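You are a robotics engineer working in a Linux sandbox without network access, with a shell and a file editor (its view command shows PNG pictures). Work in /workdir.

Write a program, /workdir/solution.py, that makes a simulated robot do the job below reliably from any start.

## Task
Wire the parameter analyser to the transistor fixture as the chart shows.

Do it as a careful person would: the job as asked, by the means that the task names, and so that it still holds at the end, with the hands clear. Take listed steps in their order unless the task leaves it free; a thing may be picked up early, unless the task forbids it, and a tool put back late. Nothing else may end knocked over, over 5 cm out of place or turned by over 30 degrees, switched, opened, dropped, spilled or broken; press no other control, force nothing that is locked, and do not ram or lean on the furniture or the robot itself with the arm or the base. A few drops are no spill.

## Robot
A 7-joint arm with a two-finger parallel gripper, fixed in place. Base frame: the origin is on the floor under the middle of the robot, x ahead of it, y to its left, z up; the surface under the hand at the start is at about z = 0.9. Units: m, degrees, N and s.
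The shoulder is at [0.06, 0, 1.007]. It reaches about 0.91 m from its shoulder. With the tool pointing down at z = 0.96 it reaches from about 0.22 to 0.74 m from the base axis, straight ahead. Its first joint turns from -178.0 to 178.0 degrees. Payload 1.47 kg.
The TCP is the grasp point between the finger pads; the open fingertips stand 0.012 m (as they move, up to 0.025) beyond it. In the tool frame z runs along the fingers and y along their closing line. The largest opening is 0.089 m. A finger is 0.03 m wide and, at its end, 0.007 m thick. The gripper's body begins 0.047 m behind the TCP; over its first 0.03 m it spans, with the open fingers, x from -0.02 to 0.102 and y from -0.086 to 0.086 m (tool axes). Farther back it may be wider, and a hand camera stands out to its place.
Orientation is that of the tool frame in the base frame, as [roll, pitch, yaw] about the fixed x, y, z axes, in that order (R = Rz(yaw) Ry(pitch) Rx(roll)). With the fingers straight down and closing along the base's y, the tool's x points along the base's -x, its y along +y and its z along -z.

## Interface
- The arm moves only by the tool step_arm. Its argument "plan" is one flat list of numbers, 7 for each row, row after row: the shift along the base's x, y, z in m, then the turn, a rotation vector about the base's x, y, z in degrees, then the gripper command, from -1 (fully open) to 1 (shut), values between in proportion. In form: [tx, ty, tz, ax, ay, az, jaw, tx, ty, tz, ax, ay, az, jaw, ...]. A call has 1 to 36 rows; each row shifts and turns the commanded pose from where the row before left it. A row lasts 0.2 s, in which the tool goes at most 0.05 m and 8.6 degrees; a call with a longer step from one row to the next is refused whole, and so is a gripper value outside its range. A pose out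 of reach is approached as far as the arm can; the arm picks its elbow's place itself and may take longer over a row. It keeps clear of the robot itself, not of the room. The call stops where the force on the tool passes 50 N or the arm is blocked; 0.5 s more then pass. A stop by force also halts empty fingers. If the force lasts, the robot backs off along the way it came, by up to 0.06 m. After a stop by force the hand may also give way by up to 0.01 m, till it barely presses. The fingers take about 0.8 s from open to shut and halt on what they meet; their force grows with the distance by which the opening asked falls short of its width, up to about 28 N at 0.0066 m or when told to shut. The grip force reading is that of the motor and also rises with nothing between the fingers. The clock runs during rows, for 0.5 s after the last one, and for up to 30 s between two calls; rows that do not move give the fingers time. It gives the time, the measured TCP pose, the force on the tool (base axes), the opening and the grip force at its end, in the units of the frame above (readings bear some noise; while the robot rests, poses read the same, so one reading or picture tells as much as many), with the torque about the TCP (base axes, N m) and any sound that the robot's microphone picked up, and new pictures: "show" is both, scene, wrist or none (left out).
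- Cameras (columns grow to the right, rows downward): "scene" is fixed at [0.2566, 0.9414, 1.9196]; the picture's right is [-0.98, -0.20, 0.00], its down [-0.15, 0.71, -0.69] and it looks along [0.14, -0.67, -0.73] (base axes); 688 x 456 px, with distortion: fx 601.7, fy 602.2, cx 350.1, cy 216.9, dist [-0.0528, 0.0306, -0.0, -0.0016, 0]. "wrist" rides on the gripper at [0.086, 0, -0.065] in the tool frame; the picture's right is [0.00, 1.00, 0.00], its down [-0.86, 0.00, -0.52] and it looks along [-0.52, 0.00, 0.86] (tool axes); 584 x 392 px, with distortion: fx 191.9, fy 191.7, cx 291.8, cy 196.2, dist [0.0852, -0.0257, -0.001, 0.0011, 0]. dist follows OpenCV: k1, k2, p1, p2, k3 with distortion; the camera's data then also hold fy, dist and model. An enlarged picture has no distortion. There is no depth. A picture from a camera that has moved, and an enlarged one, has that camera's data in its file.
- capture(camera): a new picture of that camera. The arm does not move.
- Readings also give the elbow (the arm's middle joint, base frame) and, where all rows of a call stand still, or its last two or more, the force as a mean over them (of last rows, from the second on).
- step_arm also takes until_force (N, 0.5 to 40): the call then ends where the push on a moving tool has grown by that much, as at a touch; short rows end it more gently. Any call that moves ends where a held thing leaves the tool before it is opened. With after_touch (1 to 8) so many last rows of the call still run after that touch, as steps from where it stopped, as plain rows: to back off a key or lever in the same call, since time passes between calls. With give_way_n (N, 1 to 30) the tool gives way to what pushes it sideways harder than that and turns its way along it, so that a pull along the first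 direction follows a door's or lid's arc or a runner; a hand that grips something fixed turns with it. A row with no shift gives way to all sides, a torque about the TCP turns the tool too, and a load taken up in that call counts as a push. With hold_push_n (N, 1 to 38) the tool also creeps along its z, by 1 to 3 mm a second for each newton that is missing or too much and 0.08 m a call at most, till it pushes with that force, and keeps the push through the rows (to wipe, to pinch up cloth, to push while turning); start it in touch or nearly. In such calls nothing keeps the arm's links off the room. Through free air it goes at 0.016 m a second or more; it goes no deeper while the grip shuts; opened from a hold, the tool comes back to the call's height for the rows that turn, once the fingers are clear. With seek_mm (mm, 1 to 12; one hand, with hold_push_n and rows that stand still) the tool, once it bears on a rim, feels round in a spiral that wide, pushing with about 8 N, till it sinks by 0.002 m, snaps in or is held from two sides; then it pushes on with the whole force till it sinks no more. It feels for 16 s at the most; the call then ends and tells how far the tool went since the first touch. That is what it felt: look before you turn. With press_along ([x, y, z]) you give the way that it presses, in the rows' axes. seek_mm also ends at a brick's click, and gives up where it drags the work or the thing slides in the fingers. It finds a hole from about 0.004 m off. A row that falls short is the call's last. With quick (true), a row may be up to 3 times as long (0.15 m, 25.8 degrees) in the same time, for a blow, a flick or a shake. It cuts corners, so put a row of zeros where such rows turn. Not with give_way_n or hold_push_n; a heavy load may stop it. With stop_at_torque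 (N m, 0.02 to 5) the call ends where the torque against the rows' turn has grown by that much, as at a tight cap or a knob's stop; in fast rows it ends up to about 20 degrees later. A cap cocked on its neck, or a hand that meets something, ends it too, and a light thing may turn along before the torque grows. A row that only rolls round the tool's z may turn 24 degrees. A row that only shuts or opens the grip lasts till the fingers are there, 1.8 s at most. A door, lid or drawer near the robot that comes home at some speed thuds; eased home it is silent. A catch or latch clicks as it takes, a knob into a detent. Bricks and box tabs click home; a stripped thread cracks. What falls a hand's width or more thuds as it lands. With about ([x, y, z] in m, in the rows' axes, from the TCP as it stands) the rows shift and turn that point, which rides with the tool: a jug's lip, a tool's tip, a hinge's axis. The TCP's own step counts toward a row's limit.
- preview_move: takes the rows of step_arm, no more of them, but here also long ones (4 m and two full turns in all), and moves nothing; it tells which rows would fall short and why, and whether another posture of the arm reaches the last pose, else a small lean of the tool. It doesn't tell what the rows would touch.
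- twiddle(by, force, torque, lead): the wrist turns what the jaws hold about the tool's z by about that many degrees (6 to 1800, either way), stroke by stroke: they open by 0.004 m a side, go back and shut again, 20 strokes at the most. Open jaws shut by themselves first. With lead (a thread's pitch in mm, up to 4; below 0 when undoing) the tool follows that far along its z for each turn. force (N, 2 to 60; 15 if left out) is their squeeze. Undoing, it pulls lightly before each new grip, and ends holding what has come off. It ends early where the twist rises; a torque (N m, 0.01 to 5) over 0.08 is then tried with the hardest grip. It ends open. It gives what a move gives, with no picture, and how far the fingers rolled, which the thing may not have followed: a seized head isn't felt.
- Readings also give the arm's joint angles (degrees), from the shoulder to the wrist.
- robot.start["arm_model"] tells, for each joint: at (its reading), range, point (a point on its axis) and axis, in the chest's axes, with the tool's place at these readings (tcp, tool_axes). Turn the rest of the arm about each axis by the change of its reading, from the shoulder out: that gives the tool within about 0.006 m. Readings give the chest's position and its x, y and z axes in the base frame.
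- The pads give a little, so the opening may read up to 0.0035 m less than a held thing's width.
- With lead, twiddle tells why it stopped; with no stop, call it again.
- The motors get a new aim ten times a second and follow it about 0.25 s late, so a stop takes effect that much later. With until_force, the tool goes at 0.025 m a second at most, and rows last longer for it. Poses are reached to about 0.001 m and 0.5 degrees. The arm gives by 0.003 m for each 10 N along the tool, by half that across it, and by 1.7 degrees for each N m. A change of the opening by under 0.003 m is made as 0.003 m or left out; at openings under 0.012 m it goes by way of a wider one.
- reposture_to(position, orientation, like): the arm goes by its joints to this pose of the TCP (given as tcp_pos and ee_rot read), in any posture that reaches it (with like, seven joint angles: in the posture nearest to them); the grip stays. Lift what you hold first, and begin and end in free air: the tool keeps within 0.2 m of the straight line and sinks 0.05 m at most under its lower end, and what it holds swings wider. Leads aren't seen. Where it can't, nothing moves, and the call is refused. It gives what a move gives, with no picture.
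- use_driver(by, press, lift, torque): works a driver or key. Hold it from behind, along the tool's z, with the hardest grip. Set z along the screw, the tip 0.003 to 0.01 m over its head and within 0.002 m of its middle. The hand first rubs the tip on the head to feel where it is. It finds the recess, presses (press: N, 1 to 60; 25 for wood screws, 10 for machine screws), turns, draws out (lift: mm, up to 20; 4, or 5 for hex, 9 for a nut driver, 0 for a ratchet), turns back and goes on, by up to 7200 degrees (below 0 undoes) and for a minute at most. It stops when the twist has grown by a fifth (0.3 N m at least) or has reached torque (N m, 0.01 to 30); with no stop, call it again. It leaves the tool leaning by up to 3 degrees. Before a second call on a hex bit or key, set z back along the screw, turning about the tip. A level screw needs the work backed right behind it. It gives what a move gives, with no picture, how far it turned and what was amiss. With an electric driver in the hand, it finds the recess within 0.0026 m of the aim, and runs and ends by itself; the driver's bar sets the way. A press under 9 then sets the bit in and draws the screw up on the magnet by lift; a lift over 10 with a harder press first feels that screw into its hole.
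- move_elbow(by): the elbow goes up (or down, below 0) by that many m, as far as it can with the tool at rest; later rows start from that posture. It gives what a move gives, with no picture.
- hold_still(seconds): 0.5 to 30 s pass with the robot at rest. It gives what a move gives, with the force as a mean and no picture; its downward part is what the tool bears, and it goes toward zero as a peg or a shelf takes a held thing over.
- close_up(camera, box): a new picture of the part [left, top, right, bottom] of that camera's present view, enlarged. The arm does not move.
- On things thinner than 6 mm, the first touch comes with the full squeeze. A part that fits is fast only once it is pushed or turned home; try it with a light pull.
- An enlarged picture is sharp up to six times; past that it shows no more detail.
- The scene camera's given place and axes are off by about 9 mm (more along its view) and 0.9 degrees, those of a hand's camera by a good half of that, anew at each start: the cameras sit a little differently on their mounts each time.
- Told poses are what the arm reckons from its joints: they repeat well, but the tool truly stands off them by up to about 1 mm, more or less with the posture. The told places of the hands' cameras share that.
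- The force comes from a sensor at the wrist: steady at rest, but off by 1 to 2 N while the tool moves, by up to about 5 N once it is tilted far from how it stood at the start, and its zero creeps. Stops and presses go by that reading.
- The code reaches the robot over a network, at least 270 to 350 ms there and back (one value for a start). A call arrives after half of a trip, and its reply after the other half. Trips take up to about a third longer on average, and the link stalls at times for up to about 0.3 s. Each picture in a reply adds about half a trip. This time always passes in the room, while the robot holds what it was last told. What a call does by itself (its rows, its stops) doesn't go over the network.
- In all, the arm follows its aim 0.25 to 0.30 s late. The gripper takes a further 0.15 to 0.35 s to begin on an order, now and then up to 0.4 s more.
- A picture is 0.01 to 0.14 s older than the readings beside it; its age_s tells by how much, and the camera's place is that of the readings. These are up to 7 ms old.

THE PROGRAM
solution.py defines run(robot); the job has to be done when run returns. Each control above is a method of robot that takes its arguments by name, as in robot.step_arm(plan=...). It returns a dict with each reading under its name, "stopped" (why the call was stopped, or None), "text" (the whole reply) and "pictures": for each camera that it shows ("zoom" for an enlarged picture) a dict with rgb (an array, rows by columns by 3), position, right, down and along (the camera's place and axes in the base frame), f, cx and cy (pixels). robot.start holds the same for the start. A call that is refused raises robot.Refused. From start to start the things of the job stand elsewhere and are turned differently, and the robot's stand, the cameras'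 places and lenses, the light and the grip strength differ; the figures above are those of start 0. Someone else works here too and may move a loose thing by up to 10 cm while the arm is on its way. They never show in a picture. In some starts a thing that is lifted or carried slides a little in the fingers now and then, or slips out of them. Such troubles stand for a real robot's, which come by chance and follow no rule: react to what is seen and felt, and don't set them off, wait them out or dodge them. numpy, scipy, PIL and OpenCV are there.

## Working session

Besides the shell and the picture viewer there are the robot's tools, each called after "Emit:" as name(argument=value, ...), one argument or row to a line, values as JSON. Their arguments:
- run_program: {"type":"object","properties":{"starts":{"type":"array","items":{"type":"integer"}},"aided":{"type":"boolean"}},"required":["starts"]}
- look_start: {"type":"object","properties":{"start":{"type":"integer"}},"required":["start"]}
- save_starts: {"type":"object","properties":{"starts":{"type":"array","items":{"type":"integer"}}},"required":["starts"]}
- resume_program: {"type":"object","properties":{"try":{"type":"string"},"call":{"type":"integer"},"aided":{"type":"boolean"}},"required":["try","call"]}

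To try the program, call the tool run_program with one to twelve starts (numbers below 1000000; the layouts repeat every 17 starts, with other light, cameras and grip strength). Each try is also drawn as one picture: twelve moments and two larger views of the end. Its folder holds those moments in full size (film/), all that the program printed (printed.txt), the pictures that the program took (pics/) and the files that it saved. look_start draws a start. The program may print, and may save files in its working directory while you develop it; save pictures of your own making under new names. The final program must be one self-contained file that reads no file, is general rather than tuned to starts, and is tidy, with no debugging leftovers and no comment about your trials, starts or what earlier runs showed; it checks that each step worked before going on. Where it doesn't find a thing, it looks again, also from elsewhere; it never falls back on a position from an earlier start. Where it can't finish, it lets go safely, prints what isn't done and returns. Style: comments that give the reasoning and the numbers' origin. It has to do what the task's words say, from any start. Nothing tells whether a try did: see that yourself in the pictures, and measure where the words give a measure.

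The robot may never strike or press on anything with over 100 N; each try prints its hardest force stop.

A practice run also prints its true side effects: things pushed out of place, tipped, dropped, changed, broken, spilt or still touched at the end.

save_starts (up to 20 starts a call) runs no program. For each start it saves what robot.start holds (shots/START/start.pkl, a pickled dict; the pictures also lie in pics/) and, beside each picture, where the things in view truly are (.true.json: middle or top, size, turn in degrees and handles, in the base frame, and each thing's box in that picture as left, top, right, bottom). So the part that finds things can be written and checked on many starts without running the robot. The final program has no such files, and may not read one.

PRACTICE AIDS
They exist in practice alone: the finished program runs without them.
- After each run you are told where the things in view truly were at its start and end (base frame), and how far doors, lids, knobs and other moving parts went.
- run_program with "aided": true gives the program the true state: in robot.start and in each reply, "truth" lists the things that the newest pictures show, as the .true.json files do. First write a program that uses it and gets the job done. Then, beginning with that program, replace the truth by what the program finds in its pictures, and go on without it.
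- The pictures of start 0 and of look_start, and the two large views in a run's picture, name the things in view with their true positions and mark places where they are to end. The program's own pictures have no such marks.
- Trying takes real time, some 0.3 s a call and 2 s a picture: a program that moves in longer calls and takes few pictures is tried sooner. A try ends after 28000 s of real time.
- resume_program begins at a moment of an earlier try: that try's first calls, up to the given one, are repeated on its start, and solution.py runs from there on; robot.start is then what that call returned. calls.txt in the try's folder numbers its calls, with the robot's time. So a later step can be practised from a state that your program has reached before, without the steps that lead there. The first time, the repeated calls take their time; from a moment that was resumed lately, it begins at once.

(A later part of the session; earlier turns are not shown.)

```bash
cd /workdir && cat src/c_boxes.py src/d_bench.py src/e_plugs.py
```

```text
# ---------------------------------------------------------------- the two boxes

# Sizes of the apparatus, measured from pictures: seven sockets in a row on each box's top.
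SOCKETS = 7
PITCH = 0.038
SOCKET_RADIUS = 0.0083
BOX_HALF_WIDTH, BOX_FRONT, BOX_BACK = 0.148, 0.049, 0.098
ANALYSER_HEIGHT, FIXTURE_HEIGHT = 0.070, 0.055
PORTRAIT_CELL = 0.0005


class Box:
    """pose: the middle socket's x, y, z, the azimuth of the box's back, and the row's slope."""

    def __init__(self, name, height, pose):
        self.name, self.height, self.pose = name, height, np.array(pose, float)
        self.portrait = None
        self.plugged = {}

    @property
    def centre(self):
        return self.pose[:3]

    @property
    def azimuth(self):
        return self.pose[3]

    def point(self, back, left, pose=None):
        """A point of the top, given from the middle socket."""
        pose = self.pose if pose is None else pose
        back, left = np.asarray(back)[..., None], np.asarray(left)[..., None]
        return pose[:3] + back * heading(pose[3]) + left * (heading(pose[3] + 90) + pose[4] * UP)

    def socket(self, index, pose=None):
        """Sockets count from the left as the robot sees them."""
        return self.point(0.0, (SOCKETS // 2 - np.asarray(index)) * PITCH, pose)

    def local(self, points):
        """Back, left and height over the top."""
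        axes = np.column_stack([heading(self.azimuth), heading(self.azimuth + 90), UP])
        return (points - self.centre) @ axes

    def outside(self, points):
        """Level distance from the box's outline, below 0 within it."""
        local = self.local(points)
        along = np.maximum(local[..., 0] - BOX_BACK, -BOX_FRONT - local[..., 0])
        across = np.abs(local[..., 1]) - BOX_HALF_WIDTH
        return np.where((along > 0) & (across > 0), np.hypot(along, across), np.maximum(along, across))

    def corners(self):
        return self.point(np.array([-BOX_FRONT, -BOX_FRONT, BOX_BACK, BOX_BACK]),
                          np.array([1, -1, -1, 1]) * BOX_HALF_WIDTH)

    def grey(self, colours):
        """The lettering is black on the analyser and white on the fixture; coloured leads fade from this."""
        return colours.max(-1) if self.name == "analyser" else colours.min(-1)

    def top_grid(self, pose, margin, cell):
        """The top without its rounded edge, in whole cells of all the sizes in use, plus a margin."""
        return level_grid(self.point(0.024, 0.0, pose), pose[3], 0.072 + margin, 0.144 + margin, cell)

    def match(self, view, cell, reach, turns):
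        """The pose, within reach and these turns, at which a view best shows the portrait's lettering."""
        def lettering(colours):
            grey = self.grey(colours)
            return cv2.GaussianBlur(grey, (0, 0), 0.7) - cv2.GaussianBlur(grey, (0, 0), 0.008 / cell)

        size = self.top_grid(self.pose, 0.0, cell).shape[1::-1]
        template = lettering(cv2.resize(self.portrait, size, interpolation=cv2.INTER_AREA))
        # Only the lettering's own places count, so that plugs and cords on the top do little harm.
        mask = ndimage.maximum_filter(np.abs(template) > 0.4 * np.abs(template).max(), int(0.006 / cell) + 1)
        fits = []
        for angle in turns:
            grid = self.top_grid(self.pose + [0, 0, 0, angle, 0], reach, cell)
            row, column, score = peak(correlate(lettering(view.sample(grid)[0]), template, mask))
            fits.append((*grid_point(grid, row + size[1] // 2, column + size[0] // 2), self.azimuth + angle, score))
        fits = np.array(fits)
        best, _, score = peak(fits[:, 4:])
        x, y, z, azimuth = (np.interp(best, np.arange(len(fits)), fits[:, k]) for k in range(4))
        return np.r_[[x, y, z] - 0.024 * heading(azimuth), azimuth, self.pose[4]], score


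def socket_scores(colours, cell):
    """How much each cell of a level patch looks like the middle of a socket's dark disc."""
    reach = int(round(1.5 * SOCKET_RADIUS / cell))
    radius = cell * np.hypot(*np.mgrid[-reach:reach + 1, -reach:reach + 1])
    template = np.clip((radius - SOCKET_RADIUS) / max(cell, 0.0005), -1, 1)
    # The middle is left out: the hole's bright rim lies there.
    mask = (radius > 0.5 * SOCKET_RADIUS) & (radius < 1.5 * SOCKET_RADIUS)
    return np.pad(correlate(colours.max(-1), template, mask), reach)


def spot_socket(view, guess, reach):
    """The socket within reach of the guess, on the level of the guess, and how well it matches."""
    half = reach + 1.5 * SOCKET_RADIUS
    grid = level_grid(guess, 0, half, half, 0.0004)
    colours, seen = view.sample(grid)
    if not seen.all():
        return guess, 0.0
    row, column, score = peak(socket_scores(colours, 0.0004))
    return grid_point(grid, row, column), score


def find_socket_rows(view, level):
    """Rows of seven evenly spaced discs: (end to end sockets, mean colour of the top) each."""
    cell = 0.0012
    grid = level_grid(np.r_[view.place[:2], level], 0, 0.55, 0.55, cell)
    colours, seen = view.sample(grid)
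    score = socket_scores(colours, cell) * seen
    spots = np.argwhere((score == ndimage.maximum_filter(score, 11)) & (score > 0.55))
    lenient = ndimage.maximum_filter(score, 3)
    found = []
    for first in spots:
        span = np.linalg.norm(spots - first, axis=1) * cell / (PITCH * (SOCKETS - 1))
        for last in spots[np.abs(span - 1) < 0.12]:
            cells = np.rint(np.linspace(first, last, SOCKETS)).astype(int)
            scores = np.sort(lenient[tuple(cells.T)])
            # Glare or a cord may spoil one socket of the row.
            if scores[1] > 0.5:
                found.append((scores.mean(), cells))
    rows = []
    for _, cells in sorted(found, key=lambda item: -item[0]):
        points = grid[tuple(cells.T)]
        if all(np.linalg.norm(points[3] - other[3]) > 5 * PITCH for other, _ in rows):
            between = (cells[1:] + cells[:-1]) // 2
            rows.append((points, np.median(colours[tuple(between.T)], axis=0)))
    return rows[:2]


def boxes_in(view, table):
    """The analyser and the fixture as one picture from above places them, or None."""
    rows = find_socket_rows(view, table + (ANALYSER_HEIGHT + FIXTURE_HEIGHT) / 2)
    if len(rows) < 2:
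        return None
    # The fixture is the blue box, the analyser the pale one.
    rows.sort(key=lambda row: row[1][2] / row[1].sum())
    boxes = []
    for (points, _), name, height in zip(rows, ("analyser", "fixture"), (ANALYSER_HEIGHT, FIXTURE_HEIGHT)):
        along = points[-1] - points[0]
        # The known length of the row gives its distance from the camera.
        centre = view.place + (points.mean(0) - view.place) * PITCH * (SOCKETS - 1) / np.linalg.norm(along)
        back = np.cross(UP, along)
        boxes.append(Box(name, height, [*centre, azimuth_of(back * np.sign(back @ centre)), 0.0]))
    return boxes


def sightings_in(view, boxes, reach):
    """(picture, box number, socket number, pixel) of the bare sockets that a view shows well."""
    found = []
    for number, box in enumerate(boxes):
        for index in range(SOCKETS):
            point, score = spot_socket(view, box.socket(index), reach)
            if score > 0.8:
                found.append((view.picture, number, index, view.project(point)))
    return found


def adjust(sightings, boxes, mount, free_mount):
    """Fit the boxes' poses, and the camera's mount if asked, to the sightings; gives the mount."""
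    groups = {}
    for picture, number, index, pixel in sightings:
        groups.setdefault((id(picture), number), (picture, number, []))[2].append((index, *pixel))
    groups = [(picture, number, np.array(rows)) for picture, number, rows in groups.values()]
    start = np.r_[mount, boxes[0].pose, boxes[1].pose]
    # Loose priors, so that whatever the sightings leave open stays as it was. The mount is told
    # to about 5 mm and half a degree.
    spread = np.r_[np.repeat([0.005, 0.01], 3) * (1 if free_mount else 1e-4), [0.1, 0.1, 0.01, 20, 0.02] * 2]

    def errors(change):
        values = start + change * spread
        parts = [change]
        for picture, number, rows in groups:
            view = View(picture, values[:6])
            points = boxes[number].socket(rows[:, 0], values[6 + 5 * number:11 + 5 * number])
            # In units of a milliradian, which is about what a sighting is good to.
            parts.append(((view.project(points) - rows[:, 1:]) / view.focal * 1000).ravel())
        return np.concatenate(parts)

    values = start + least_squares(errors, np.zeros(16), loss="soft_l1", f_scale=2.0).x * spread
    boxes[0].pose, boxes[1].pose = values[6:11], values[11:16]
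    return values[:6]


# ---------------------------------------------------------------- the bench

NOMINAL_TABLE = 0.9
# The hand camera sees the whole bench from here: distance from the base axis, height over the table.
OVERVIEW_REACH, OVERVIEW_HEIGHT = 0.42, 0.46
# The elbow-up posture with a straight wrist, apart from the first joint.
EASY_POSTURE = [-30, 0, 100, 0, 80, 0]
# A plug in its socket, with the first bend of its cord.
STANDING_HEIGHT = 0.05


class Bench:
    """What is known of the work place."""

    def __init__(self, arm):
        self.arm = arm
        self.chain = Chain(arm.robot.start)
        self.table = NOMINAL_TABLE
        self.azimuth = 0.0
        self.boxes = []

    @property
    def ahead(self):
        return heading(self.azimuth)

    @property
    def left(self):
        return heading(self.azimuth + 90)

    def high_pose(self, azimuth, aside=0.0):
        place = self.ahead * OVERVIEW_REACH + self.left * aside + UP * (self.table + OVERVIEW_HEIGHT)
        return camera_pose(place, azimuth, 0)

    def go_over(self):
        """Take the hand to where it overlooks the bench."""
        pose = self.high_pose(self.azimuth)
        if not self.arm.reposture(*pose, [self.azimuth, *EASY_POSTURE]):
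            self.arm.move(pose)

    def face(self, point, azimuth, tilt, distance):
        """Aim the hand camera at a point."""
        self.arm.move(camera_pose(point - distance * lean(azimuth, tilt)[:, 2], azimuth, tilt))

    def hidden(self, view, points):
        """Which of these points the view can't see for the fingers or the boxes."""
        solids = [view.tcp + block_points(block, 1.0) @ view.tool_axes.T
                  for block in hand_blocks(self.arm.width)[:11]]
        if points[0, 0, 2] < self.table + 0.03:
            solids += [np.vstack([box.corners(), box.corners() - UP * box.height]) for box in self.boxes]
            solids += [box.socket(index) + block_points((-0.009, 0.009, -0.009, 0.009, 0, STANDING_HEIGHT), 1.0)
                       for box in self.boxes for index in box.plugged]
        # Outlines are drawn in an ideal camera, where edges stay straight.
        size, focal = 1400, 350.0

        def ideal(places):
            local = (places - view.place) @ view.axes
            return local[..., :2] / np.maximum(local[..., 2:], 0.005) * focal + size / 2

        cover = np.zeros((size, size), np.uint8)
        for solid in solids:
            cv2.fillConvexPoly(cover, cv2.convexHull(np.int32(np.rint(ideal(solid)))), 1)
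        pixels = np.float32(ideal(points))
        return cv2.remap(cv2.dilate(cover, np.ones((3, 3))), pixels[..., 0], pixels[..., 1], cv2.INTER_NEAREST) > 0

    def survey(self):
        """Find the boxes, then fit them and the camera's mount to views from several sides."""
        arm = self.arm
        # Shut fingers hide the least.
        arm.grip(0.012)
        for self.azimuth in (0, 45, -45, 90, -90, 20, -20):
            self.go_over()
            view = arm.look()
            self.boxes = boxes_in(view, self.table)
            if self.boxes:
                break
        else:
            raise Trouble("the analyser and the fixture were not found")
        self.azimuth = azimuth_of(sum(heading(box.azimuth) for box in self.boxes))
        sightings = sightings_in(view, self.boxes, 0.005)
        analyser, fixture = self.boxes
        portraits = []
        # Turning the hand about two different axes tells the camera's offset from the boxes' places.
        for box, swing, tilt in ((analyser, 0, 0), (analyser, 70, 20), (analyser, 150, -55),
                                 (fixture, 0, 0), (fixture, -70, 20), (fixture, -150, -55)):
            self.face(box.point(-0.02, 0.0), self.azimuth + swing, tilt, 0.26)
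            view = arm.look_at(box.corners() if tilt == 0 else box.socket([-0.7, SOCKETS - 0.3]))
            sightings += sightings_in(view, self.boxes, 0.010)
            arm.mount = adjust(sightings, self.boxes, arm.mount, True)
            if tilt == 0:
                portraits.append(view.picture)
            elif tilt < 0:
                self.go_over()
        for box, picture in zip(self.boxes, portraits):
            box.portrait = View(picture, arm.mount).sample(box.top_grid(box.pose, 0.0, PORTRAIT_CELL))[0]
        # The sockets' discs stand half a millimetre proud of the tops.
        self.table = min(box.centre[2] - box.height for box in self.boxes) - 0.0005
        log('mount', arm.mount.tolist()); log('boxes', [x.pose.tolist() for x in self.boxes], 'table', self.table, 'az', self.azimuth)

    def follow_boxes(self, view):
        """Boxes are loose. Measure anew any that this view shows out of place; True if there was one."""
        moved = False
        for box in self.boxes:
            pose, score = box.match(view, 0.002, 0.006, [-1, 0, 1])
            if score > 0.4 and np.linalg.norm(pose[:2] - box.pose[:2]) < 0.0015 and abs(pose[3] - box.pose[3]) < 0.7:
                continue
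            far_pose, far_score = box.match(view, 0.003, 0.12, np.arange(-36, 37, 3))
            self.measure(box, far_pose if far_score > score + 0.05 else pose)
            moved = True
        return moved

    def measure(self, box, guess):
        """Measure a box from close above, where it stands within 1 cm and 3 degrees of the guess."""
        known, box.pose = box.pose, guess
        self.face(box.point(-0.02, 0.0), self.azimuth, 0, 0.28)
        view = self.arm.look_at(box.corners())
        box.pose, score = box.match(view, 0.001, 0.01, np.arange(-3, 3.1, 0.5))
        if score < 0.3:
            box.pose = known
            raise Trouble(f"the {box.name} was not found again")
        adjust(sightings_in(view, self.boxes, 0.005), self.boxes, self.arm.mount, False)
        log('measured', box.name, box.pose, score)


# ---------------------------------------------------------------- finding plugs

# A plug along its pin, from its middle: the relief's end, the body's two ends, the pin's tip.
RELIEF_END, BODY_REAR, BODY_FRONT, PIN_TIP = -0.026, -0.0155, 0.0135, 0.028
PLUG_WIDTH, CORD_WIDTH = 0.013, 0.0036
# Hues (degrees) of the insulation, with the grey table as white, and how far each may stray.
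HUES = {"red": (2, 13), "orange": (25, 13), "yellow": (52, 16), "green": (137, 35), "blue": (212, 25)}
COLOURS = (*HUES, "black", "white")


class Plug:
    """A plug that lies flat: its middle, the azimuth of its pin, and how well it matched."""

    def __init__(self, colour, centre, azimuth, score):
        self.colour, self.centre, self.azimuth, self.score = colour, centre, azimuth, score

    def point(self, along):
        return self.centre + along * heading(self.azimuth)

    def top(self):
        """Points of its upper side, for keeping the fingers off it."""
        across = heading(self.azimuth + 90) * PLUG_WIDTH / 2
        body = [self.point(along) + side * across for along in np.linspace(BODY_REAR, BODY_FRONT, 7) for side in (-1, 0, 1)]
        ends = [self.point(along) for along in (RELIEF_END, -0.021, 0.02, PIN_TIP)]
        return np.vstack([np.array(body) + UP * PLUG_WIDTH / 2, np.array(ends) + UP * 0.003])


def hue_and_chroma(tone):
    """These two stay as they are under a white highlight."""
    x = tone[..., 0] - (tone[..., 1] + tone[..., 2]) / 2
    y = (tone[..., 1] - tone[..., 2]) * np.sqrt(3) / 2
    return np.degrees(np.arctan2(y, x)), np.hypot(x, y)


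def ramp(values, zero_at, one_at):
    return np.clip((values - zero_at) / (one_at - zero_at), 0, 1)


class Patch:
    """A level patch as seen from above, pieced from views; tone is the colour over the table's."""

    def __init__(self, views, grid, hidden):
        self.grid = grid
        self.cell = float(np.linalg.norm(grid[0, 1] - grid[0, 0]))
        self.azimuth = azimuth_of(grid[0, 0] - grid[1, 0])
        self.tone = np.ones(grid.shape, np.float32)
        self.seen = np.zeros(grid.shape[:2], bool)
        for view in views:
            colours, seen = view.sample(grid)
            seen &= ~hidden(view, grid)
            if seen.sum() > 100:
                # Each picture has its own exposure. The table is most of its lighter half.
                light = colours[seen & (colours.sum(-1) >= np.median(colours[seen].sum(-1)))]
                self.tone[seen] = colours[seen] / np.percentile(light, 30, axis=0)
                self.seen |= seen
        # The table's own shading and glare: a median over 5 cm, more than any plug covers.
        coarse = cv2.resize(self.tone, None, fx=self.cell / 0.004, fy=self.cell / 0.004, interpolation=cv2.INTER_AREA)
        coarse = cv2.medianBlur(np.uint8(np.clip(coarse * 150, 0, 255)), 13)
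        self.ground = cv2.resize(np.float32(coarse) / 150, grid.shape[1::-1], interpolation=cv2.INTER_LINEAR)

    def paint(self, colour):
        """How much each cell has this colour: 1 on a lead, 0 on the table."""
        tone = cv2.GaussianBlur(self.tone, (0, 0), max(0.0005 / self.cell, 0.5))
        hue, chroma = hue_and_chroma(tone)
        saturation = chroma / tone.max(-1).clip(0.45)
        grey = ramp(saturation, 0.3, 0.18)
        if colour in HUES:
            middle, spread = HUES[colour]
            amount = ramp(np.abs(wrap(hue - middle)), spread, 0.6 * spread) * ramp(saturation, 0.15, 0.38)
        elif colour == "black":
            amount = grey * ramp(tone.mean(-1) / self.ground.mean(-1).clip(0.6), 0.78, 0.55)
        else:
            # White is only a seventh lighter than the table and a little warmer; the shadow
            # round it counts against the surroundings and so helps.
            step = tone - self.ground
            amount = grey * np.clip((step.mean(-1) + step[..., 0] - step[..., 2] - 0.04) / 0.18, -0.1, 1)
        return np.float32(amount * self.seen)

    def anything(self):
        """How much each cell is covered by a lead of whatever colour."""
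        return np.max([self.paint(colour) for colour in COLOURS], axis=0)


def plug_filter(cell, angle, blur):
    """Weights that sum to about 1 on a plug's paint; angle is the pin's, from the patch's top."""
    reach = int(0.044 / cell)
    down, right = cell * np.mgrid[-reach:reach + 1, -reach:reach + 1]
    c, s = np.cos(np.radians(angle)), np.sin(np.radians(angle))
    along, aside = -down * c - right * s, np.abs(down * s - right * c)
    half = PLUG_WIDTH / 2

    def zone(rear, front, inner, outer):
        inside = np.minimum(np.minimum(along - rear, front - along), np.minimum(aside - inner, outer - aside))
        weights = np.clip(inside / cell + 0.5, 0, 1)
        return weights / weights.sum()

    body = zone(BODY_REAR, BODY_FRONT, -1, half) * 0.75
    # The relief and the cord share the body's colour and the pin doesn't: that tells the ends apart.
    cord = zone(RELIEF_END - 0.012, BODY_REAR, -1, 0.0025) * 0.25
    flanks = zone(BODY_REAR, BODY_FRONT, half + blur, half + blur + 0.004) * 0.7
    nose = zone(BODY_FRONT + blur, BODY_FRONT + blur + 0.008, -1, half) * 0.25
    shoulders = zone(BODY_REAR - blur - 0.008, BODY_REAR - blur, 0.0045, half + 0.003) * 0.2
    return np.float32(body + cord - flanks - nose - shoulders)


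def find_plugs(patch, colour, blur, least=0.42):
    """The plugs of this colour in a patch, best first. blur is the doubt about their outline."""
    paint = patch.paint(colour)
    best, angles = np.full(paint.shape, -1.0), np.zeros(paint.shape)
    for angle in range(0, 360, 10):
        score = cv2.filter2D(paint, -1, plug_filter(patch.cell, angle, blur), borderType=cv2.BORDER_CONSTANT)
        angles[score > best] = angle
        best = np.maximum(best, score)
    # A real plug lies on the light table, unlike a key of the keyboard.
    best *= ramp(patch.ground.mean(-1), 0.5, 0.65)
    # It also has a cord, unlike a stripe of floor tape. Gaps where other cords cross are bridged.
    pieces, _ = ndimage.label(ndimage.maximum_filter(paint > 0.3, 2 * int(0.003 / patch.cell) + 1), np.ones((3, 3)))
    tops = np.argwhere((best == ndimage.maximum_filter(best, int(0.025 / patch.cell))) & (best > least))
    plugs = []
    margin, slack = int(0.044 / patch.cell), int(np.ceil(0.003 / patch.cell))
    padded = np.pad(paint, margin + slack)
    for row, column in tops:
        window = padded[row:row + 2 * (margin + slack) + 1, column:column + 2 * (margin + slack) + 1]
        fits = [(peak(cv2.matchTemplate(window, plug_filter(patch.cell, angle, blur), cv2.TM_CCORR)), angle)
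                for angle in angles[row, column] + np.arange(-9, 9.1, 1.5)]
        (down, right, _), angle = max(fits, key=lambda fit: fit[0][2])
        centre = grid_point(patch.grid, row + down - slack, column + right - slack)
        extent = np.linalg.norm(patch.grid[pieces == pieces[row, column]] - centre, axis=1).max()
        score = best[row, column] * (1.0 if extent > 0.05 else 0.8)
        plugs.append(Plug(colour, centre, wrap(patch.azimuth + angle), float(score)))
    return sorted(plugs, key=lambda plug: -plug.score)


def find_cord(patch, colour):
    """Points on the middle line of this colour's cord where it runs fairly straight, and its azimuths."""
    paint = patch.paint(colour)
    half_width = cv2.distanceTransform(np.uint8(paint > 0.45), cv2.DIST_L2, 5) * patch.cell
    smooth = cv2.GaussianBlur(paint, (0, 0), 0.001 / patch.cell)
    # Squared, the gradients on a cord's two flanks agree; their mean gives its direction.
    square = (cv2.Sobel(smooth, -1, 1, 0) + 1j * cv2.Sobel(smooth, -1, 0, 1)) ** 2
    mean = ndimage.gaussian_filter(square, 0.006 / patch.cell)
    straight = np.abs(mean) > 0.8 * ndimage.gaussian_filter(np.abs(square), 0.006 / patch.cell)
    widest = ndimage.maximum_filter(half_width, 2 * int(0.003 / patch.cell) + 1)
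    middle = straight & (half_width > 0.001) & (half_width > widest - 0.5 * patch.cell) & (widest < 0.0032)
    # Short pieces are glints or grain.
    pieces, count = ndimage.label(ndimage.maximum_filter(middle, 2 * int(0.003 / patch.cell) + 1), np.ones((3, 3)))
    spans = [0.0] + [np.hypot(a.stop - a.start, b.stop - b.start) * patch.cell for a, b in ndimage.find_objects(pieces)]
    middle &= np.array(spans)[pieces] > 0.03
    return patch.grid[middle], patch.azimuth - np.degrees(np.angle(mean[middle])) / 2
```

```bash
cd /workdir && cat src/f_handle.py src/h_wire.py
```

```text
# ---------------------------------------------------------------- handling leads on the table

# The hand takes a lying plug leaning this far toward its pin. Turned by a right angle, it then
# leans 40 degrees the other way with the pin down, and the cord leaves freely beside the fingers.
PICK_TILT = 50
# The finger corner that is lowest in that lean, and the place along the plug where it goes.
FINGER_CORNER, CORNER_ALONG = np.array([-0.015, 0.0, 0.024]), -0.010
FINGER_TIP = np.array([0.0, 0.0, 0.024])
# What the opening reads with a plug gripped squarely, with one gripped anyhow, and with a cord.
SQUARE_HOLD, ANY_HOLD, CORD_HOLD = (0.0115, 0.0142), (0.010, 0.03), (0.0012, 0.0045)


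class Grasp:
    """A way to take what lies at a point of the table: the hand leans by tilt toward the azimuth,
    is rolled about that direction, and sets its lowest corner down this far along from the point."""

    def __init__(self, point, azimuth, tilt=PICK_TILT, roll=0, opening=0.022, along=CORNER_ALONG):
        self.point, self.azimuth, self.tilt, self.roll = point, azimuth, tilt, roll
        self.opening, self.along = opening, along

    def pose(self, height=0.0, point=None, swing=0.0):
        """The tool's pose at this height over the grasp, or over another point and swung round."""
        way = heading(self.azimuth + swing)
        axes = turn(way, self.roll) @ lean(self.azimuth + swing, self.tilt)
        # Rolled, one finger's outer edge meets the table first.
        height += (self.opening / 2 + 0.007) * abs(np.sin(np.radians(self.roll)))
        return (self.point if point is None else point) + self.along * way + UP * height - axes @ FINGER_CORNER, axes

    def meets(self, points, margin=0.0015):
        """Which of these points lie in the fingers or between them."""
        place, axes = self.pose()
        x, y, z = np.abs((points - place) @ axes[:, 0]), np.abs((points - place) @ axes[:, 1]), (points - place) @ axes[:, 2]
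        return np.any([(x < wide + margin) & (y < outer + margin) & (z < end + margin)
                       for _, wide, _, outer, _, end in hand_blocks(self.opening)[:2]], axis=0)


class Handler(Bench):
    """Finds leads on the table, takes them up and lays them down."""

    def __init__(self, arm):
        super().__init__(arm)
        self.map = None
        self.bad_places = []

    def on_table(self, point):
        return np.r_[point[:2], self.table]

    def room(self, points):
        """Level distance from the nearer box."""
        return np.min([box.outside(points) for box in self.boxes], axis=0)

    def clearance(self, pose, opening):
        """How far the hand in this pose keeps from the boxes and the plugs that stand in them."""
        points = pose[0] + np.vstack([block_points(block, 0.01) for block in hand_blocks(opening)]) @ pose[1].T
        gaps = []
        for box in self.boxes:
            over = box.local(points)[:, 2]
            gaps.append(np.maximum(box.outside(points), over).min())
            for index in box.plugged:
                aside = np.linalg.norm((points - box.socket(index))[:, :2], axis=1)
                gaps.append(np.maximum(aside - 0.009, over - STANDING_HEIGHT).min())
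        return min(gaps)

    def can_go(self, *poses):
        return self.chain.strain(self.arm.joints, poses, self.table) < 1

    def stage(self, *poses):
        """Take, high over the bench, the posture from which these poses go best; True if there is one."""
        start = self.high_pose(azimuth_of(poses[0][1][:, 0]))
        strain, joints = self.chain.best_posture([start, *poses], self.table)
        log('strain', strain)
        return strain < 1 and self.arm.reposture(*start, joints)

    def withdraw(self):
        """Let go and lift the hand clear of everything."""
        arm = self.arm
        if arm.opening < arm.width + 0.004:
            arm.grip(arm.width + 0.011)
        arm.shift(UP * max(self.table + 0.24 - arm.place[2], 0.0))

    # -------- looking

    def overlook(self, side, aside=0.0):
        """From above: check the boxes, and map the table with a sharper picture of one side."""
        self.arm.opening = 0.012
        self.go_over()
        self.arm.move(self.high_pose(self.azimuth, aside))
        view = self.arm.look()
        if self.follow_boxes(view):
            self.arm.move(self.high_pose(self.azimuth, aside))
            view = self.arm.look()
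        level = UP * (self.table + PLUG_WIDTH / 2)
        half = [self.ahead * ahead + self.left * left * side + level for ahead in (0.24, 0.72) for left in (-0.1, 0.58)]
        grid = level_grid(self.ahead * 0.5 + level, self.azimuth, 0.32, 0.62, 0.0015)
        self.map = Patch([view, self.arm.look_at(half)], grid, self.hidden)

    def look_down(self, point, azimuth, half, then=()):
        """The table round a point from close above, in a posture that suits the poses to come; or None."""
        point = self.on_table(point) + UP * 0.008
        for toward, tilt, after in ((azimuth, 0, then), (azimuth, 0, ()), (self.azimuth, 0, ()), (self.azimuth, 25, ())):
            pose = camera_pose(point - max(0.21, 2.2 * half) * lean(toward, tilt)[:, 2], toward, tilt)
            if self.clearance(pose, 0.012) > 0.015 and self.stage(pose, *after) and self.arm.move(pose):
                grid = level_grid(point, toward, half, 1.45 * half, half / 120)
                return Patch([self.arm.look_at(grid[::len(grid) - 1, ::grid.shape[1] - 1])], grid, self.hidden)
        return None

    def locate(self, colour, side, then=lambda plug: ()):
        """A lying plug of this colour, by choice on this side, seen from close by, and its neighbours."""
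        for look, aside in ((side, 0.0), (-side, 0.0), (side, 0.2 * side), (-side, -0.2 * side)):
            self.overlook(look, aside)
            plugs = [plug for plug in find_plugs(self.map, colour, 0.002) if plug.score > 0.53 and self.room(plug.centre) < 0.45]
            log('rough', [(p.centre, round(p.azimuth, 1), round(p.score, 2)) for p in plugs[:4]])
            # A stretch of cord scores about 0.5 and a plug over 0.7.
            for rough in sorted(plugs, key=lambda plug: -min(plug.score, 0.75) - 0.15 * side * (plug.centre @ self.left))[:3]:
                patch = self.look_down(rough.centre, rough.azimuth, 0.06, then(rough))
                found = find_plugs(patch, colour, 0.0007, 0.62) if patch else []
                log('close', [(p.centre, round(p.azimuth, 1), round(p.score, 2)) for p in found[:2]])
                if found:
                    others = [plug for other in COLOURS for plug in find_plugs(patch, other, 0.0007, 0.62)
                              if np.linalg.norm(plug.centre - found[0].centre) > 0.008]
                    log('others', [(p.colour, p.centre, round(p.azimuth, 1), round(p.score, 2)) for p in others])
                    return found[0], others
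                self.withdraw()
        raise Trouble(f"no loose {colour} plug was found")

    # -------- taking

    def feasible(self, grasp, others, then=()):
        tops = [np.c_[plug.top()[:, :2], np.minimum(plug.top()[:, 2], self.table + PLUG_WIDTH)] for plug in others]
        return (self.clearance(grasp.pose(), grasp.opening) > 0.005 and not any(grasp.meets(top).any() for top in tops)
                and self.can_go(grasp.pose(0.07), grasp.pose(), *then))

    def plug_grasps(self, plug, firm):
        """Grasps of a plug, best first. One that lies skew to the fingers squares itself as they shut.
        A firm grasp is good for plugging in; the others hold less, but do to move the plug."""
        skews = (0, 10, -10, 20, -20, 30, -30)
        choices = (product([0], [PICK_TILT], [0], skews) if firm
                   else product((0, 180), (PICK_TILT, 30, 15, 0), (0, 10, -10, 15, -15, 20, -20), skews))
        for flip, tilt, roll, skew in sorted(choices, key=lambda c: c[0] / 180 - c[1] / 60 + abs(c[2]) / 4 + abs(c[3]) / 10):
            for opening in (0.022, 0.019):
                yield Grasp(self.on_table(plug.centre), plug.azimuth + flip + skew, tilt, roll, opening + 0.0004 * abs(skew))

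    def cord_grasp(self, colour, near, allowed=lambda points: True):
        """A pinch of this colour's cord, as near to a point as there is room for the fingers."""
        self.go_over()
        patch = self.look_down(near, self.azimuth, 0.11)
        if not patch:
            raise Trouble(f"the {colour} cord is out of reach")
        points, azimuths = find_cord(patch, colour)
        own = patch.paint(colour) > 0.2
        foreign = patch.grid[(patch.anything() > 0.6) & ~ndimage.maximum_filter(own, 5)]
        choices = []
        for point, azimuth in list(zip(points[allowed(points) & (self.room(points) > 0.02)], azimuths[allowed(points) & (self.room(points) > 0.02)]))[::6]:
            for flip in (0, 180):
                grasp = Grasp(self.on_table(point), azimuth + flip, 0, 0, 0.013, FINGER_CORNER[0])
                # Another cord under the fingertips would hold them off the table.
                clutter = grasp.meets(foreign).sum() * patch.cell ** 2 if len(foreign) else 0.0
                failed = sum(np.linalg.norm(point - place) < 0.02 for place in self.bad_places)
                choices.append((np.linalg.norm((point - near)[:2]) + min(clutter, 4e-5) * 3000 + 0.1 * failed
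                                + abs(wrap(grasp.azimuth - self.azimuth)) * 1e-4, grasp))
        for cost, grasp in sorted(choices, key=lambda choice: choice[0]):
            if self.feasible(grasp, []):
                log('cord grasp', grasp.point, grasp.azimuth, 'cost', cost, len(choices))
                return grasp
        raise Trouble(f"there is no room to pinch the {colour} cord")

    def take(self, grasp, hold):
        """Feel for the table, shut the fingers and check the opening; gives the view at that moment."""
        arm = self.arm
        log('take', grasp.point, 'az', round(grasp.azimuth), 'tilt', grasp.tilt, 'roll', grasp.roll, 'open', grasp.opening)
        arm.opening = grasp.opening
        if arm.move(grasp.pose(0.07), grasp.pose(0.022)):
            arm.move(grasp.pose(-0.005), step=0.003, until_force=3)
        landed = (arm.tcp - grasp.pose()[0])[2]
        log('landed', round(landed * 1000, 1))
        # On a neighbouring cord the fingers still reach the plug; on a plug they don't.
        if landed < 0.007:
            arm.shift(UP * 0.0007)
            arm.grip(0.0, show="wrist")
            if arm.width > hold[1] and landed < 0.003 and hold is not CORD_HOLD:
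                # A cord that lies close beside the plug came along: grip over it.
                arm.grip(grasp.opening)
                arm.shift(UP * CORD_WIDTH)
                arm.grip(0.0, show="wrist")
            log('width', arm.width)
            if hold[0] < arm.width < hold[1]:
                return View(arm.reply["pictures"]["wrist"], arm.mount)
        self.bad_places.append(grasp.point)
        raise Trouble("the fingers did not get hold of the lead")

    def carry(self, *poses, step=0.025):
        """Move with a lead in the fingers."""
        if not self.arm.move(*poses, step=step) or self.arm.width < CORD_HOLD[0]:
            raise Trouble("the lead slipped out" if self.arm.width < CORD_HOLD[0] else "the arm was stopped")

    def lay_down(self, grasp, point, swing=0.0):
        self.carry(grasp.pose(0.03, point, swing))
        self.arm.move(grasp.pose(-0.003, point, swing), step=0.004, until_force=2.5)
        self.withdraw()

    # -------- making room

    def free_place(self, plug, azimuth, room):
        """The least cluttered place for a plug nearby, this far from the boxes, toward its cord's side."""
        grid, cell = self.map.grid, self.map.cell
        down, right = cell * np.mgrid[-30:31, -30:31]
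        c, s = np.cos(np.radians(azimuth - self.map.azimuth)), np.sin(np.radians(azimuth - self.map.azimuth))
        window = np.float32((np.abs(down * c + right * s) < 0.035) & (np.abs(down * s - right * c) < 0.02))
        cover = np.maximum(self.map.anything(), 0.3 * ~self.map.seen)
        clutter = cv2.filter2D(np.float32(cover), -1, window / window.sum())
        way = self.on_table(plug.centre) - grid * [1, 1, 0] - UP * self.table
        distance = np.linalg.norm(way, axis=-1)
        # The table is known to lie in front of the boxes; going toward the cord keeps that slack.
        in_front = np.any([(np.abs(box.local(grid)[..., 1]) < BOX_HALF_WIDTH + 0.04) & (box.local(grid)[..., 0] < 0)
                           for box in self.boxes], axis=0)
        allowed = in_front & (self.room(grid) > room) & (self.room(grid) < 0.25) & (distance > 0.04)
        cost = 3 * clutter + distance + (way @ heading(plug.azimuth) < 0.35 * distance) * 0.15 + 10 * ~allowed
        return self.on_table(grid[np.unravel_index(np.argmin(cost), cost.shape)])

    def relocate(self, plug, others, room=0.1):
        """Move a plug to where the hand can take it firmly: by its body, or else by its cord."""
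        # With the pin toward the robot the hand would have to lean in from beyond its reach.
        relative = wrap(plug.azimuth - self.azimuth)
        swing = np.clip(relative, -95, 95) - relative
        place = self.free_place(plug, plug.azimuth + swing, room)
        failures = sum(np.linalg.norm(self.on_table(plug.centre) - bad) < 0.012 for bad in self.bad_places)
        log('relocate to', place, 'swing', swing, 'failures', failures)
        for grasp in self.plug_grasps(plug, False) if failures % 2 == 0 else ():
            if self.feasible(grasp, others, [grasp.pose(0.03, place, swing)]):
                self.take(grasp, ANY_HOLD)
                self.carry(grasp.pose(0.006), grasp.pose(0.025, grasp.point + 0.2 * (place - grasp.point), 0.2 * swing), step=0.01)
                return self.lay_down(grasp, place, swing)
        self.withdraw()
        self.bad_places.append(self.on_table(plug.centre))
        grasp = self.cord_grasp(plug.colour, plug.point(-0.06), lambda points: np.linalg.norm(points - plug.centre, axis=1) > 0.045)
        self.take(grasp, CORD_HOLD)
        self.carry(grasp.pose(0.03))
        # The plug trails behind the pinch, so go on past the place by that much.
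        way = (place - grasp.point) / np.linalg.norm(place - grasp.point)
        end = place + way * min(np.linalg.norm(grasp.point - plug.centre), 0.06)
        self.lay_down(grasp, end if 0.07 < self.room(end) < 0.27 else place)


# ---------------------------------------------------------------- plugging in

# Where the pin's tip stands in the tool frame after a firm grasp, and how deep it goes when seated.
USUAL_TIP, SEATED_DEPTH = np.array([0.0125, 0.0, 0.0495]), 0.0135
# A plug that runs true clicks home at 10 to 19 N. From about 34 N it slides in the fingers, and the
# bent arm would drive them onto the box; so a plug that resists is gripped anew, not forced.
PUSH_LIMITS = (19, 22, 26)
# The arm yields about half a millimetre for each newton; a little less is safe to correct by.
YIELD = np.array([0.00025, 0.00025, 0.00045])


class Wirer(Freer):
    """Takes plugs to their sockets."""

    def route(self, box, index, azimuth, tip):
        """Poses that bring a plug, taken at this azimuth, from the front to just over its socket."""
        # Twenty degrees off square keep the last joint off its stop.
        axes = lean(box.azimuth + (160 if wrap(azimuth - self.azimuth) > 0 else -160), PICK_TILT - 90)
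        over = box.socket(index) - axes @ tip
        return [(over + UP * 0.07 - heading(box.azimuth) * 0.12, axes), (over + UP * 0.07, axes), (over + UP * 0.025, axes)]

    def push(self, zero, limit, blind):
        """Push down step by step: 'seated', 'missed' (the pin bears on the top) or 'stuck'."""
        arm = self.arm
        arm.heard, square = "", arm.axes
        arm.shift(-UP * 0.022, step=0.003, until_force=2)
        touch, record, result = arm.tcp[2], [], "stuck"
        for _ in range(16):
            # The arm bends under the push. Following the side force and undoing the turn keep the pin square.
            bent = Rotation.from_matrix(square @ arm.tool_axes.T).as_rotvec(degrees=True)
            arm.send([np.r_[(arm.force - zero) * YIELD * [1, 1, 0] - UP * 0.0025, 0.8 * bent]])
            force, sunk = (arm.force - zero)[2], touch - arm.tcp[2]
            record.append(f"{sunk * 1000:.1f}:{force:.1f}({np.hypot(*(arm.force - zero)[:2]):.0f},{np.linalg.norm(bent):.1f})")
            # In its socket the pin sinks over 4 mm before the force reaches 10 N.
            if "snap" in arm.heard or (blind and force > 10 and sunk < 0.0025):
                result = "seated" if "snap" in arm.heard else "missed"
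                break
            if force > limit or sunk > SEATED_DEPTH + 0.006 or arm.width < SQUARE_HOLD[0]:
                break
        log('push', result, 'touch', round(touch, 4), *record)
        # Take the strain out of the arm, short of pulling at the plug.
        for _ in range(1 if result == "missed" else 2):
            arm.move((arm.place + (arm.force - zero - UP * 2) * YIELD, square), step=0.01)
        return result

    def probe(self, start, axes, along):
        """Feel for the socket. Between the pads the plug can be out of place only along the hand."""
        for offset in (0, 0.003, -0.003, 0.006, -0.006, 0.009, -0.009):
            self.carry((start + along * offset, axes))
            zero = self.arm.force
            result = self.push(zero, PUSH_LIMITS[0], True)
            if result != "missed":
                break
            self.carry((start + along * offset, axes))
        return result, zero

    def insert(self, grasp, tip, box, index):
        """Seat the held plug in its socket and leave it there; if it won't go, lay it back."""
        arm = self.arm
        route = self.route(box, index, grasp.azimuth, tip)
        self.carry(grasp.pose(0.04), *route[:2])
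        socket, axes = box.socket(index), arm.axes
        result = "blocked"
        # A touch on the way down means that another lead has come along.
        if arm.move((route[2][0] - UP * 0.011, axes), step=0.005, until_force=5) and arm.width < SQUARE_HOLD[1]:
            view = arm.look_at([socket + step * heading(box.azimuth + way) + UP * height
                                for step, height in ((0.032, 0), (0, 0.045)) for way in range(0, 360, 90)])
            seen, score = spot_socket(view, socket, 0.004)
            across = axes[:, 1]
            along = np.cross(across, UP)
            along *= np.sign(along @ heading(box.azimuth))
            log('hover score', round(score, 2), 'off', round((seen - socket) @ along * 1000, 1), round((seen - socket) @ across * 1000, 1))
            # This slanting view is exact across the hand only, and a cord may hang in it.
            socket = socket + across * ((seen - socket) @ across) * (score > 0.7)
            start = arm.place + socket + UP * 0.008 - view.tcp - view.tool_axes @ tip
            result, zero = self.probe(start, axes, along)
            for limit in PUSH_LIMITS[1:]:
                if result == "stuck" and arm.width > SQUARE_HOLD[0]:
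                    # Let go, the plug stands up straight in its socket.
                    arm.look_at(socket + UP * np.array([[-0.008], [0.05]]))
                    arm.grip(0.021)
                    arm.move((socket - UP * (SEATED_DEPTH - 0.005) - axes @ USUAL_TIP, axes), step=0.005)
                    arm.grip(0.0)
                    result = self.push(zero, limit, False)
        if result == "seated":
            arm.grip(0.024)
            arm.move((arm.place - axes[:, 2] * 0.05, axes), (arm.place - axes[:, 2] * 0.11 + UP * 0.09, axes))
            return
        arm.look_at(socket + UP * np.array([[-0.008], [0.05]]))
        if result == "stuck":
            self.stir(socket, axes, box)
        self.carry(route[2], step=0.005)
        self.carry(route[1], route[0], grasp.pose(0.05))
        self.lay_down(grasp, grasp.point)
        raise Trouble(f"the plug did not go into the {box.name}: {result}")

    def stir(self, socket, axes, box):
        """A cord over the socket keeps a plug from seating: brush it away with the pin, both ways."""
        over = socket + UP * 0.003 - axes @ USUAL_TIP
        self.carry((over, axes), step=0.005)
        for way in (0.022, -0.035):
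            self.arm.move((over + heading(box.azimuth) * way, axes), step=0.005, until_force=4)

    def connect(self, colour, box, index):
        """One attempt to get one of this lead's plugs into a socket, or at least nearer to that."""
        def onward(grasp):
            return [grasp.pose(0.04), *self.route(box, index, grasp.azimuth, USUAL_TIP)]

        def foreseen(plug):
            grasp = next(self.plug_grasps(plug, True))
            return [grasp.pose(), *onward(grasp)]

        plug, others = self.locate(colour, 1 if box is self.boxes[0] else -1, foreseen)
        tried = any(np.linalg.norm(self.on_table(plug.centre) - place) < 0.012 for place in self.bad_places)
        grasp = next((g for g in self.plug_grasps(plug, True) if not tried and self.feasible(g, others, onward(g))), None)
        if not grasp:
            return self.relocate(plug, others)
        view = self.take(grasp, SQUARE_HOLD)
        tip = grasp.point + PIN_TIP * heading(grasp.azimuth) + UP * PLUG_WIDTH / 2
        tip = (tip - view.tcp) @ view.tool_axes * [1, 0, 1]
        log('tip', tip * 1000)
        self.insert(grasp, tip, box, index)
        box.plugged[index] = colour

    def wire(self, ends):
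        """Make these connections (colour, box, socket); one that resists waits for the next round."""
        for _ in range(3):
            for colour, box, index in ends:
                for _ in range(6):
                    if index in box.plugged:
                        break
                    log('=====', colour, box.name, index)
                    try:
                        self.connect(colour, box, index)
                    except Trouble as trouble:
                        log('TROUBLE', trouble)
                        self.withdraw()
```

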